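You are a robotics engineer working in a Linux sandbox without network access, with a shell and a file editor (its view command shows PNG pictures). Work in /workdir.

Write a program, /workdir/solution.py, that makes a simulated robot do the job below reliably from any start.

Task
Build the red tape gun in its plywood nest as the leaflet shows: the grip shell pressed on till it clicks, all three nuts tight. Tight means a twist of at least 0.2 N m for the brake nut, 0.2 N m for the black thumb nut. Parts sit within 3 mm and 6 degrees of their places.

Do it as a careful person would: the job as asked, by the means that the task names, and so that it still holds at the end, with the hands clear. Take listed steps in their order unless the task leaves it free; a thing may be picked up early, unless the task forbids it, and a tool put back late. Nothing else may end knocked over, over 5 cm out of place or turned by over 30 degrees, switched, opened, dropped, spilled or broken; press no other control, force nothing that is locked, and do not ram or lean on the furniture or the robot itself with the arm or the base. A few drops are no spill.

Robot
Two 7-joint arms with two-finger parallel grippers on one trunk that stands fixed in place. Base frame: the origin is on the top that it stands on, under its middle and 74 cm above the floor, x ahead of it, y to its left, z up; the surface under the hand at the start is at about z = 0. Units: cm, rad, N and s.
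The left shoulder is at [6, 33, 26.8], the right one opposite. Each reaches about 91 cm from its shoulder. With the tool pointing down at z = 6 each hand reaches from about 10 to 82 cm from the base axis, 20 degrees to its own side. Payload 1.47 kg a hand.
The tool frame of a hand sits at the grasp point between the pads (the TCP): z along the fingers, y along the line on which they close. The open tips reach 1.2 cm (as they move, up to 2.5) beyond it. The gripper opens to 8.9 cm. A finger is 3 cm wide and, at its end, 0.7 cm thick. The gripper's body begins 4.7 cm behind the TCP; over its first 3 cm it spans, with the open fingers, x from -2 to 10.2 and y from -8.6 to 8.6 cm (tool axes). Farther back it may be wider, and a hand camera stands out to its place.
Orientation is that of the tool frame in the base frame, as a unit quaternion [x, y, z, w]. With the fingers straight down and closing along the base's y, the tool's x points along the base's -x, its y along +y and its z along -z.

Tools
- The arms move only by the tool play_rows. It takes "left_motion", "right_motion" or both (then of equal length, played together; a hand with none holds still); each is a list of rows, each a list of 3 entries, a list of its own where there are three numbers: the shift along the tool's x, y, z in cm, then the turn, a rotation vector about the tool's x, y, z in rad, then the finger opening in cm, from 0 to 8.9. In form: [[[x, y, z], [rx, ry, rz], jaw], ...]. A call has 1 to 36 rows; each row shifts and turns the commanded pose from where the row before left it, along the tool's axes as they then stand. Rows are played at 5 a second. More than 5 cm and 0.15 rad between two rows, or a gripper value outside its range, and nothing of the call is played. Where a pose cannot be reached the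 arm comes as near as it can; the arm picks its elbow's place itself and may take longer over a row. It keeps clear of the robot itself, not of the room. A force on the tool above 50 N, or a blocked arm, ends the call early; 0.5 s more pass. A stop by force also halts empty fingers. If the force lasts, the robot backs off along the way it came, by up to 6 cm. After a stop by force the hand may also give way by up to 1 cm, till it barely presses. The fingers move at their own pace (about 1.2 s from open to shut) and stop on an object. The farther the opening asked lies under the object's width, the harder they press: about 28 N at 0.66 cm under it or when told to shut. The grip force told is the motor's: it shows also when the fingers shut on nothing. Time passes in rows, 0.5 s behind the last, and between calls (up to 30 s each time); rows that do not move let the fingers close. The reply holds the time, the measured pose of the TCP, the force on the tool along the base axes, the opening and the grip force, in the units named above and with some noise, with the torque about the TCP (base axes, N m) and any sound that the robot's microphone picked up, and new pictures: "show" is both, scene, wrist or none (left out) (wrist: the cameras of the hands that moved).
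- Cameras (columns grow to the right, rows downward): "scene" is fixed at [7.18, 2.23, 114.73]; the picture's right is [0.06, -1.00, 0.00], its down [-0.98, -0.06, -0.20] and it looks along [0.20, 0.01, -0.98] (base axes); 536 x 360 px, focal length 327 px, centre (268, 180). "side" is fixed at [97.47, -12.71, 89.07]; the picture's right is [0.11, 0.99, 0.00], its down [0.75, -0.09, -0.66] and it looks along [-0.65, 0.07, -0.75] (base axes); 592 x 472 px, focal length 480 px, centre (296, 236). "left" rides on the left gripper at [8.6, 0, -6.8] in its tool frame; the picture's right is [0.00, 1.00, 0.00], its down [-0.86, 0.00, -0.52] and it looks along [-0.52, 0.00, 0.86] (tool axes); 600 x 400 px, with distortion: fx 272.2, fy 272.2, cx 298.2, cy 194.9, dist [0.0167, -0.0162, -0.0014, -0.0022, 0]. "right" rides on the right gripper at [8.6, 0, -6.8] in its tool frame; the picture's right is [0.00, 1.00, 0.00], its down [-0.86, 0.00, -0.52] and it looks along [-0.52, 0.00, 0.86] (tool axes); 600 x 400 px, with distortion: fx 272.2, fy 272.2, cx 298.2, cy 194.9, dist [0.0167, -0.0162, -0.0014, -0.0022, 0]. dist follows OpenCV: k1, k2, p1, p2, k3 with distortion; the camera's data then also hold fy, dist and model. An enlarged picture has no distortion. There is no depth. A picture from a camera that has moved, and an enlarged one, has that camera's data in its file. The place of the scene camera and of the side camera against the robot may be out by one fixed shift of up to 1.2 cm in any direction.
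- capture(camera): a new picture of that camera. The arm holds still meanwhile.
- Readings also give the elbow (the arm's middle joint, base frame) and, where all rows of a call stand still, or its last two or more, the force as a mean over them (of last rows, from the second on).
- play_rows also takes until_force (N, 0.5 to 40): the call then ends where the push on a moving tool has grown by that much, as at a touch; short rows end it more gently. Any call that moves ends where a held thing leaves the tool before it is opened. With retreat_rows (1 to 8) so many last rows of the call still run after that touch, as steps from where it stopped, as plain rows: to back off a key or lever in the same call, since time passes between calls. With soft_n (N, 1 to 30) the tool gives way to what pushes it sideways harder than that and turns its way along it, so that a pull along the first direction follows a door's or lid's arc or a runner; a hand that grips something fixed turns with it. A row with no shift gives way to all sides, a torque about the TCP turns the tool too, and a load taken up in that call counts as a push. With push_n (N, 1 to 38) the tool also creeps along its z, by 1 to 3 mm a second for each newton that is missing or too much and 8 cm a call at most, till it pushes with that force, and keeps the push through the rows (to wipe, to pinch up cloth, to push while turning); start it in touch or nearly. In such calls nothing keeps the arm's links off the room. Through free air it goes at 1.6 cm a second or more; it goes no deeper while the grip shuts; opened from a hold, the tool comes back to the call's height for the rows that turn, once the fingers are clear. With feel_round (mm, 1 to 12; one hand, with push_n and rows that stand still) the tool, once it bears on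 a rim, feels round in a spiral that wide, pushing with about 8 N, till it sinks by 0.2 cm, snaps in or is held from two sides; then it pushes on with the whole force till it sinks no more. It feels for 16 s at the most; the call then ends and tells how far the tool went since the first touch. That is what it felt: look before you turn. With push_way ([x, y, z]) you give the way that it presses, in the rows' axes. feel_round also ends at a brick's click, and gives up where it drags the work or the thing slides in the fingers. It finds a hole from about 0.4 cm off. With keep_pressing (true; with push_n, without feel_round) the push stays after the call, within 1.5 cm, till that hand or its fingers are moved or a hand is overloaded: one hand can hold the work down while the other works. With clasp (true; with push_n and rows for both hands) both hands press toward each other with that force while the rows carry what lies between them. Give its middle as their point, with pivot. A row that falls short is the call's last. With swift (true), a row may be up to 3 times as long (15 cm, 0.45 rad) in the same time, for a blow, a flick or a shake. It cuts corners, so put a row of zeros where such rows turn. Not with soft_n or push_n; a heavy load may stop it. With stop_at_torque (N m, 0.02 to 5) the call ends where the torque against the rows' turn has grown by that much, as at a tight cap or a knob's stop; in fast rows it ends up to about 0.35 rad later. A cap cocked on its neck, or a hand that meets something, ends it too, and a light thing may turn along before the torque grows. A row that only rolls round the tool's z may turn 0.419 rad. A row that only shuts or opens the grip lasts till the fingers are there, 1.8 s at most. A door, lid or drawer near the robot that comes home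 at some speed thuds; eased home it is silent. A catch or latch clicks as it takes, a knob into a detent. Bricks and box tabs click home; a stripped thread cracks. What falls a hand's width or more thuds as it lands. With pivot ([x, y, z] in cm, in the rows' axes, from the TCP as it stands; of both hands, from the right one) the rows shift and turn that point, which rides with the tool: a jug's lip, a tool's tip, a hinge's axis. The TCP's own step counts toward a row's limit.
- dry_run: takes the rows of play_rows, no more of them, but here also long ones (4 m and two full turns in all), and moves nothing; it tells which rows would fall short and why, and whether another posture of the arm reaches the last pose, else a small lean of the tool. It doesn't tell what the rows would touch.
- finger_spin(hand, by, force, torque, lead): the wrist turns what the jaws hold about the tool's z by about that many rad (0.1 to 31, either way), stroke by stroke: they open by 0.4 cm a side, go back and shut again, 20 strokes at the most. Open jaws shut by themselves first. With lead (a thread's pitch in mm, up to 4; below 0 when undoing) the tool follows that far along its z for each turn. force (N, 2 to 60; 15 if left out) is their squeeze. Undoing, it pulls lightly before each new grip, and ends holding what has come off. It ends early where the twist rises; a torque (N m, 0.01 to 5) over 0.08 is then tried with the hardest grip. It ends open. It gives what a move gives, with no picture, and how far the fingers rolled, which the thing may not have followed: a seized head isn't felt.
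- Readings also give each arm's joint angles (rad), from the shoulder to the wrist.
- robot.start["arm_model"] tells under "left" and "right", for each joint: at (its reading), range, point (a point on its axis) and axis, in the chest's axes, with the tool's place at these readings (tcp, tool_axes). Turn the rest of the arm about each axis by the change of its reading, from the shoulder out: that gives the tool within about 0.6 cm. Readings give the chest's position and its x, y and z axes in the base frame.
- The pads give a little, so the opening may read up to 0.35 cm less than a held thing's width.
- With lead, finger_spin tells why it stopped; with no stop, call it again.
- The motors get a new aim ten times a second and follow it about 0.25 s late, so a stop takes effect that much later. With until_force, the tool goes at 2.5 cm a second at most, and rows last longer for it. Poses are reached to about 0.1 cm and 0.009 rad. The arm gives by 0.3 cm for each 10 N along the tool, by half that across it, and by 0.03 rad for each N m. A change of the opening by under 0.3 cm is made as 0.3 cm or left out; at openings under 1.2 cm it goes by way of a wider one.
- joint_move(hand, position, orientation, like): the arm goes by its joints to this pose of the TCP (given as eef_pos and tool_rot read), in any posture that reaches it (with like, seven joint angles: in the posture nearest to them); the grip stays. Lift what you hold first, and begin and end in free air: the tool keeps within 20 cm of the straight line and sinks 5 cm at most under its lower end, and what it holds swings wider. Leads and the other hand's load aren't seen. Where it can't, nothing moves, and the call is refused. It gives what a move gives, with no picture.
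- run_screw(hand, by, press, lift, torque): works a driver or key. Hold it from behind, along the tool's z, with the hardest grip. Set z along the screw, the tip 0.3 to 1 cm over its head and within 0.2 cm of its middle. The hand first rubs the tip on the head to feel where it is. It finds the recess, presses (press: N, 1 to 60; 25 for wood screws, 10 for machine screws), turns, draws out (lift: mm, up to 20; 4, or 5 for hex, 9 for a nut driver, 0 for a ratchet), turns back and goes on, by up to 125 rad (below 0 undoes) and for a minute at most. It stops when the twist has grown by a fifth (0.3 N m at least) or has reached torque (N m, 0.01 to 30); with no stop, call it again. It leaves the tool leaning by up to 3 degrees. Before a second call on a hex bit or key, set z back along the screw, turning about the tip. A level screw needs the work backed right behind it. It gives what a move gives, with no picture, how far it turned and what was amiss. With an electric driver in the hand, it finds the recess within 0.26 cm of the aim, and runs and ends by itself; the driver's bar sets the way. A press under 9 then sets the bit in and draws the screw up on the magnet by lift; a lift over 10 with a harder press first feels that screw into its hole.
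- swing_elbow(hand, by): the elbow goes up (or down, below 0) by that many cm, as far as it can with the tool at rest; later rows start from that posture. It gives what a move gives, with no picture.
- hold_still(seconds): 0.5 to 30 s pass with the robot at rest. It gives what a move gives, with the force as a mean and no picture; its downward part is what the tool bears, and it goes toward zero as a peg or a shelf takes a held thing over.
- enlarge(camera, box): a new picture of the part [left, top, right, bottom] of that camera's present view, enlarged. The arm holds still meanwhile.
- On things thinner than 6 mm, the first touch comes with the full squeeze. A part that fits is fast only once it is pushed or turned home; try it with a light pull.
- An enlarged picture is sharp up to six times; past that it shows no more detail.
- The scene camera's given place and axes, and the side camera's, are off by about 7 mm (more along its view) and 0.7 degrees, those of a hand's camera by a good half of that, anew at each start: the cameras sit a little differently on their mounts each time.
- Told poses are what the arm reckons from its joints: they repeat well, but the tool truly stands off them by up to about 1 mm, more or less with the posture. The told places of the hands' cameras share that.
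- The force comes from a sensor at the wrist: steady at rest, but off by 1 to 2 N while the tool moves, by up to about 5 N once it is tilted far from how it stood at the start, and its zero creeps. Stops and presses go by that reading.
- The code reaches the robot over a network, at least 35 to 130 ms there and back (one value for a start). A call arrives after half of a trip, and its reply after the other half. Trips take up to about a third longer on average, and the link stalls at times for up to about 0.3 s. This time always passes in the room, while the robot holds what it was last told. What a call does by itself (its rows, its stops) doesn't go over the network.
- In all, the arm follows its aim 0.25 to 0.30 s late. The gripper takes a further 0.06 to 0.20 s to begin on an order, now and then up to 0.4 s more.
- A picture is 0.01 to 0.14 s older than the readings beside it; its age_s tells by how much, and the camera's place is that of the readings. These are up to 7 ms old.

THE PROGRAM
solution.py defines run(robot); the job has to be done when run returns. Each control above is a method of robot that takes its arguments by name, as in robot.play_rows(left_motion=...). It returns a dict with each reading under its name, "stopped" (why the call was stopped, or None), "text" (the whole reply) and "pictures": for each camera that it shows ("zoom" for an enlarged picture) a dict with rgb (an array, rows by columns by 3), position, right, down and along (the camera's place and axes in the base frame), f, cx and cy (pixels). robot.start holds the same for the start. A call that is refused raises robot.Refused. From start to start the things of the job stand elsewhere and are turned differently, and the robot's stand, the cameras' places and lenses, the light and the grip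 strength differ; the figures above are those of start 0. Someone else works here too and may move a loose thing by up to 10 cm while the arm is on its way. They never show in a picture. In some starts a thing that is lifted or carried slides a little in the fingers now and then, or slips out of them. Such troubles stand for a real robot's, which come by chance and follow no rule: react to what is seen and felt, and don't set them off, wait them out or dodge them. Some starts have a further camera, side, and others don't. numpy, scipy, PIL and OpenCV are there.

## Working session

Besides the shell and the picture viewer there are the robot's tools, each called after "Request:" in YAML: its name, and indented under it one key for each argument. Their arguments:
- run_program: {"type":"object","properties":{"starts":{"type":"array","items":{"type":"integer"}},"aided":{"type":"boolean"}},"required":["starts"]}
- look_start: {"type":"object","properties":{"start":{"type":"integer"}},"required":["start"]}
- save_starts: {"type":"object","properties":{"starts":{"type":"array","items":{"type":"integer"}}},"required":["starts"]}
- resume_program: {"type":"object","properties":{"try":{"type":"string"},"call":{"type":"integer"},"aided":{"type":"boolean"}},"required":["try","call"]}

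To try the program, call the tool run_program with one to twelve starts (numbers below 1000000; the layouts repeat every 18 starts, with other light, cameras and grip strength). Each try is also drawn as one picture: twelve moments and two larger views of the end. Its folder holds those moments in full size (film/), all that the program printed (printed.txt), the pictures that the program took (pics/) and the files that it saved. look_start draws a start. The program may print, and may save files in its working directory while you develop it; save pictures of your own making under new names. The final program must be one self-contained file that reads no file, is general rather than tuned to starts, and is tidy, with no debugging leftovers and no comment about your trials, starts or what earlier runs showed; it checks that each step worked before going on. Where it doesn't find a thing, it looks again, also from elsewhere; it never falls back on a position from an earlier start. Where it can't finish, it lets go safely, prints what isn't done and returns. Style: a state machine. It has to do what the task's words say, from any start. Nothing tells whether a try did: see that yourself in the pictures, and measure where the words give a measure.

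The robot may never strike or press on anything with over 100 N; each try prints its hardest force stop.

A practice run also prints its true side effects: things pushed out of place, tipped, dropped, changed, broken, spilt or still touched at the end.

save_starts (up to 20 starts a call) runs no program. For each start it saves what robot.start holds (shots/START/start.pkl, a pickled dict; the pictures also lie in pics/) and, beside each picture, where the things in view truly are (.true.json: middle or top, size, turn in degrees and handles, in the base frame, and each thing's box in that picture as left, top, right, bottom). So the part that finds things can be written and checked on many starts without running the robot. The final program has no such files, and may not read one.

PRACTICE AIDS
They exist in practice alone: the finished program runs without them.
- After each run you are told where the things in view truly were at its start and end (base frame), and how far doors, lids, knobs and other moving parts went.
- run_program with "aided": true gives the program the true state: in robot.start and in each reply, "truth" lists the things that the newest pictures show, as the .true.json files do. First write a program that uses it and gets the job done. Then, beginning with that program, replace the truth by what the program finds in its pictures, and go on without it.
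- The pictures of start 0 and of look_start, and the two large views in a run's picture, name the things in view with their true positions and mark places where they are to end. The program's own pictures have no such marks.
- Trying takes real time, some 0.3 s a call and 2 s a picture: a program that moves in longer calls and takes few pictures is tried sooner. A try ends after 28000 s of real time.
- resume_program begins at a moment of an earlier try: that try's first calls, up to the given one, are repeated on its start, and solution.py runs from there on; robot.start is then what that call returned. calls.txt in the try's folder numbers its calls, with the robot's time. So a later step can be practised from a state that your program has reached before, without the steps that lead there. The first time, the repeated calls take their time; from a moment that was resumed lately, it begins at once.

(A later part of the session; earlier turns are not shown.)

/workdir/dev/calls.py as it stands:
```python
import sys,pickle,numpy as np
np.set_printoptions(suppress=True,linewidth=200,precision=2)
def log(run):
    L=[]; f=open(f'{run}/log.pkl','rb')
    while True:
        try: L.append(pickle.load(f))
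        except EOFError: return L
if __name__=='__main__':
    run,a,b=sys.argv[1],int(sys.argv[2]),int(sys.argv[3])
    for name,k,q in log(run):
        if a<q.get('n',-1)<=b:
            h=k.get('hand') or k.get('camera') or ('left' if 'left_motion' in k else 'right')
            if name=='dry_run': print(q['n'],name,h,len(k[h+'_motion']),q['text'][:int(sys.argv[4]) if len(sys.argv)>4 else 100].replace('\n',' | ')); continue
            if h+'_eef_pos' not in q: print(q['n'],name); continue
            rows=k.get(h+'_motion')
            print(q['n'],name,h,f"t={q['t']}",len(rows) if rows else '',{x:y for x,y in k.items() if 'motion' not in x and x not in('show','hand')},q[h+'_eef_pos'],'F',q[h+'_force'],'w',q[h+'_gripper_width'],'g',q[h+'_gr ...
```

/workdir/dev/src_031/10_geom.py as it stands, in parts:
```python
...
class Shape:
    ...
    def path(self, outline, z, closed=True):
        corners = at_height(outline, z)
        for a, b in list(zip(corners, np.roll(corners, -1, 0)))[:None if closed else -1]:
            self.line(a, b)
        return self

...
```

```bash
cd /workdir; grep -h "spin" runs/032_start3[035]/out.txt | cut -c1-100; python - <<'E'
import sys; sys.path.insert(0,'dev')
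from calls import log
for name,k,q in log('runs/032_start31'):
    if name=='finger_spin' and k['by']<5: print(k,{a:b for a,b in q.items() if a not in('truth','text','pictures') and ('left' not in a if k['hand']=='right' else 'right' not in a) and 'chest' not in a and 'joint' not in a})
E
cat runs/030*/out.txt | cut -c1-200 | head -60
```

```text
   spin 17.977 [37.81  8.59 10.01] 
   spin 15.708 [37.79  8.55  9.72] 
   spin 4.049 [37.82  8.53  9.76] the twist at the wrist rose to the torque asked for
   spin 3.002 [37.87  8.63  9.8 ] 
   spin 18.85 [39.56 -1.27 10.03] 
   spin 15.708 [39.59 -1.32  9.99] 
   spin 3.176 [39.65 -1.33  9.85] the twist at the wrist rose to the torque asked for
   spin 3.002 [39.64 -1.3   9.8 ] 
   spin 16.755 [31.48  2.1  10.41] 
   spin 17.453 [31.51  2.15 10.09] 
   spin 3.595 [31.49  2.05 10.11] the twist at the wrist rose to the torque asked for
   spin 0.995 [31.52  2.34 10.27] the twist at the wrist rose to the torque asked for
   spin 18.326 [ 37.89 -16.44   9.91] 
   spin 15.533 [ 37.99 -16.44   9.68] 
   spin 4.049 [ 37.87 -16.45   9.79] the twist at the wrist rose to the torque asked for
   spin 0.646 [ 37.92 -16.44   9.75] the twist at the wrist rose to the torque asked for
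   spin 18.675 [ 39.75 -26.08  10.03] 
   spin 15.533 [ 39.67 -26.17   9.78] 
   spin 3.595 [ 39.64 -26.23   9.71] the twist at the wrist rose to the torque asked for
   spin 0.506 [ 39.95 -26.19   9.77] the twist at the wrist rose to the torque asked for
   spin 18.5 [ 31.52 -22.57  10.36] 
   spin 15.708 [ 31.38 -22.66  10.03] 
   spin 3.595 [ 31.42 -22.62  10.3 ] the twist at the wrist rose to the torque asked for
   spin 0.489 [ 31.53 -22.66  10.25] the twist at the wrist rose to the torque asked for
   spin 17.977 [37.87  3.49 10.09] 
   spin 15.882 [37.91  3.51  9.75] 
   spin 4.032 [37.94  3.48  9.7 ] the twist at the wrist rose to the torque asked for
   spin 0.628 [38.02  3.38  9.73] the twist at the wrist rose to the torque asked for
   spin 18.675 [39.71 -6.33  9.76] 
   spin 15.708 [39.83 -6.37  9.6 ] 
   spin 3.578 [39.62 -6.24  9.7 ] the twist at the wrist rose to the torque asked for
   spin 3.002 [39.68 -6.33  9.76] 
{'hand': 'right', 'by': 3.0, 'force': 50.0, 'torque': 0.45, 'lead': 1.0} {'stopped': None, 't': 1215.8, 'right_eef_pos': [37.72, -6.52, 9.81], 'right_tool_rot': [0.99, -0.138, 0.0, 0.001], 'right_force': [0.4, 0.8, 0.6], 'right_mean force': [0.41, 1.03, 0.38], 'right_torque': [-0.07, 0.09, 0.02], 'right_gripper_width': 3.92, 'right_grip_force': 0.1, 'right_elbow': [10.79, -29.38, 56.01], 'fingers rolled': 3.002, 'strokes': 3, 'n': 573}
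{'hand': 'right', 'by': 3.0, 'force': 50.0, 'torque': 0.45, 'lead': 1.0} {'stopped': 'the twist at the wrist rose to the torque asked for', 't': 1486.4, 'right_eef_pos': [39.54, -16.27, 9.88], 'right_tool_rot': [0.992, 0.126, -0.001, 0.002], 'right_force': [0.6, 1.0, 0.5], 'right_mean force': [1.0, 1.05, 0.41], 'right_torque': [-0.11, 0.14, 0.0], 'right_gripper_width': 3.89, 'right_grip_force': 0.1, 'right_elbow': [8.0, -31.3, 56.49], 'fingers rolled': 0.489, 'strokes': 2, 'n': 640}
{'hand': 'right', 'by': 3.0, 'force': 50.0, 'torque': 0.45, 'lead': 1.25} {'stopped': None, 't': 1936.8, 'right_eef_pos': [31.35, -12.53, 10.49], 'right_tool_rot': [-0.075, 0.997, 0.0, -0.002], 'right_force': [0.6, 1.6, 1.2], 'right_mean force': [0.82, 1.65, 1.01], 'right_torque': [-0.2, 0.14, 0.0], 'right_gripper_width': 3.89, 'right_grip_force': 0.0, 'right_elbow': [-6.59, -20.8, 50.79], 'fingers rolled': 3.002, 'strokes': 5, 'n': 842}
[766 t=1668.4 cpu=2] finish 
== nut 7
grip t=1676.1 head=60.1 nut=-35.0 T=[-0.01, -0.06, 0.04] F=[0.1, -0.3, 0.2] w=2.58 g=27.5  
+0.08 t=1676.9 head=56.3 nut=-36.0 T=[0.01, 0.04, 0.3] F=[-0.2, 0.1, 0.1] w=2.62 g=27.8  
hold t=1677.9 head=55.9 nut=-37.0 T=[0.13, 0.11, 0.17] F=[-0.7, -0.4, 0.9] w=2.62 g=27.9  
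hold t=1679.0 head=55.9 nut=-37.0 T=[0.17, 0.14, 0.14] F=[-0.8, -0.2, 0.8] w=2.62 g=27.9  
hold t=1680.0 head=55.9 nut=-37.0 T=[0.05, 0.1, 0.22] F=[-0.6, 0.2, 0.9] w=2.62 g=27.7  
hold t=1681.5 head=55.9 nut=-37.0 T=[0.19, 0.21, 0.18] F=[-0.6, 0.1, 1.0] w=2.62 g=27.4  
hold t=1684.1 head=55.8 nut=-37.0 T=[0.06, 0.06, 0.08] F=[-0.2, 0.0, 0.3] w=2.62 g=27.9  
hold t=1688.6 head=55.8 nut=-37.0 T=[0.1, 0.09, 0.09] F=[-0.1, -0.2, 0.4] w=2.62 g=28.0  
hold t=1697.2 head=55.8 nut=-36.0 T=[0.12, 0.05, 0.07] F=[-0.1, 0.2, 0.4] w=2.62 g=27.6  
regrip t=1700.8 head=55.3 nut=-36.0 T=[-0.04, -0.01, 0.02] F=[0.2, 0.2, 0.4] w=2.62 g=28.2  
stop 0.15 t=1701.7 head=54.9 nut=-36.0 T=[-0.09, -0.1, -0.05] F=[0.1, 1.1, 0.1] w=2.62 g=27.7 stopped in row 3 (right hand): the torque grew by the amount 
regrip t=1705.6 head=55.5 nut=-36.0 T=[-0.05, -0.13, 0.0] F=[0.3, -0.3, -0.1] w=2.62 g=27.7  
stop 0.2 t=1706.6 head=54.4 nut=-36.0 T=[0.14, 0.13, -0.04] F=[0.1, 0.7, 0.5] w=2.62 g=28.0 stopped in row 3 (right hand): the torque grew by the amount 
regrip t=1710.2 head=54.5 nut=-36.0 T=[-0.02, -0.01, 0.08] F=[-0.2, -0.2, 0.1] w=2.62 g=28.0  
stop 0.25 t=1711.3 head=53.2 nut=-36.0 T=[0.17, 0.12, -0.02] F=[0.0, 1.1, -0.1] w=2.62 g=28.1 stopped in row 3 (right hand): the torque grew by the amount 
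regrip t=1714.8 head=53.4 nut=-36.0 T=[-0.12, -0.08, 0.1] F=[-0.3, 0.3, 0.2] w=2.62 g=28.3  
stop 0.3 t=1719.4 head=37.6 nut=-37.0 T=[0.11, 0.07, 0.01] F=[-0.2, -0.1, 0.4] w=2.55 g=28.5 stopped in row 15 (right hand): the torque grew by the amoun 
regrip t=1723.4 head=37.7 nut=-37.0 T=[0.05, 0.02, 0.03] F=[0.1, -0.5, 0.1] w=2.55 g=27.9  
stop 0.35 t=1724.5 head=36.6 nut=-37.0 T=[-0.01, 0.0, 0.0] F=[0.4, 0.3, -0.2] w=2.55 g=28.1 stopped in row 3 (right hand): the torque grew by the amount 
regrip t=1728.3 head=36.6 nut=-37.0 T=[-0.03, -0.04, 0.05] F=[-0.1, -0.2, 0.2] w=2.55 g=28.0  
stop 0.4 t=1729.5 head=35.4 nut=-37.0 T=[0.16, 0.05, -0.07] F=[0.8, 0.9, 0.3] w=2.55 g=28.6 stopped in row 4 (right hand): the torque grew by the amount 
regrip t=1733.3 head=35.5 nut=-37.0 T=[0.01, 0.06, 0.11] F=[-0.1, 0.3, 0.3] w=2.55 g=27.8  
stop 0.5 t=1738.7 head=12.5 nut=-40.0 T=[0.01, -0.01, 0.23] F=[0.8, -2.8, 0.8] w=2.58 g=27.7  
== nut 8
before t=1747.4 head=29.7 nut=166.0 T=[-0.01, 0.03, 0.02] F=[0.2, 0.0, 0.0] w=3.8 g=0.2  
   spin 0.017 [ 39.68 -21.33   9.6 ] the twist at the wrist rose to the torque asked for
spin 0.32 t=1759.8 head=24.3 nut=160.0 T=[0.02, 0.05, 0.02] F=[0.3, -0.2, -0.2] w=3.88 g=0.0 the twist at the wrist rose to the torque asked for 
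   spin 0.017 [ 39.59 -21.37   9.58] the twist at the wrist rose to the torque asked for
spin 0.4 t=1772.4 head=17.2 nut=156.0 T=[0.06, 0.06, 0.02] F=[0.4, -0.5, 0.1] w=3.88 g=0.2 the twist at the wrist rose to the torque asked for 
   spin 3.002 [ 39.67 -21.41   9.5 ] the twist at the wrist rose to the torque asked for
spin 0.5 t=1801.5 head=7.3 nut=153.0 T=[0.04, 0.05, 0.01] F=[0.3, -0.3, 0.0] w=3.91 g=0.1 the twist at the wrist rose to the torque asked for 
   spin 2.845 [ 39.82 -21.48   9.36] it turns too hard, or the strokes slip, at about 0.54 N m
spin 0.6 t=1830.6 head=6.7 nut=151.0 T=[0.04, 0.09, 0.02] F=[0.6, -0.3, 0.2] w=3.99 g=0.0 it turns too hard, or the strokes slip, at about 0.54 N m 
   spin 3.107 [ 39.72 -21.49   9.17] it turns too hard, or the strokes slip, at about 0.52 N m
spin 0.8 t=1860.2 head=-30.7 nut=136.0 T=[0.03, 0.09, 0.02] F=[0.6, -0.2, 0.3] w=3.95 g=0.0 it turns too hard, or the strokes slip, at about 0.52 N m 
== nut 14
before t=1869.3 head=59.9 nut=-49.0 T=[0.05, 0.04, 0.02] F=[0.3, -0.4, 0.1] w=3.95 g=0.0  
   spin 0.017 [ 31.42 -17.81  10.18] the twist at the wrist rose to the torque asked for
spin 0.32 t=1881.5 head=52.5 nut=-51.0 T=[0.05, 0.05, 0.03] F=[0.3, -0.3, -0.1] w=3.88 g=0.0 the twist at the wrist rose to the torque asked for 
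   spin 4.363 [ 31.52 -17.7   10.08] the twist at the wrist rose to the torque asked for
spin 0.4 t=1921.0 head=-43.1 nut=-56.0 T=[0.06, 0.12, 0.02] F=[0.7, -0.4, 0.0] w=3.88 g=0.1 the twist at the wrist rose to the torque asked for 
   spin 6.004 [ 31.47 -17.72  10.01] 
spin 0.5 t=1954.2 head=-25.7 nut=-62.0 T=[0.07, 0.04, 0.02] F=[0.3, -0.4, -0.1] w=3.91 g=0.1  
   spin 3.386 [ 31.53 -17.76   9.96] it turns too hard, or the strokes slip, at about 0.52 N m
spin 0.6 t=1985.3 head=-65.1 nut=-64.0 T=[0.09, 0.06, 0.04] F=[0.5, -0.6, 0.1] w=3.91 g=0.0 it turns too hard, or the strokes slip, at about 0.52 N m 
   spin 6.004 [ 31.41 -17.65   9.72] 
spin 0.8 t=2017.2 head=-48.4 nut=-67.0 T=[-0.03, 0.07, 0.03] F=[0.6, 0.1, 0.1] w=3.95 g=0.0  
```

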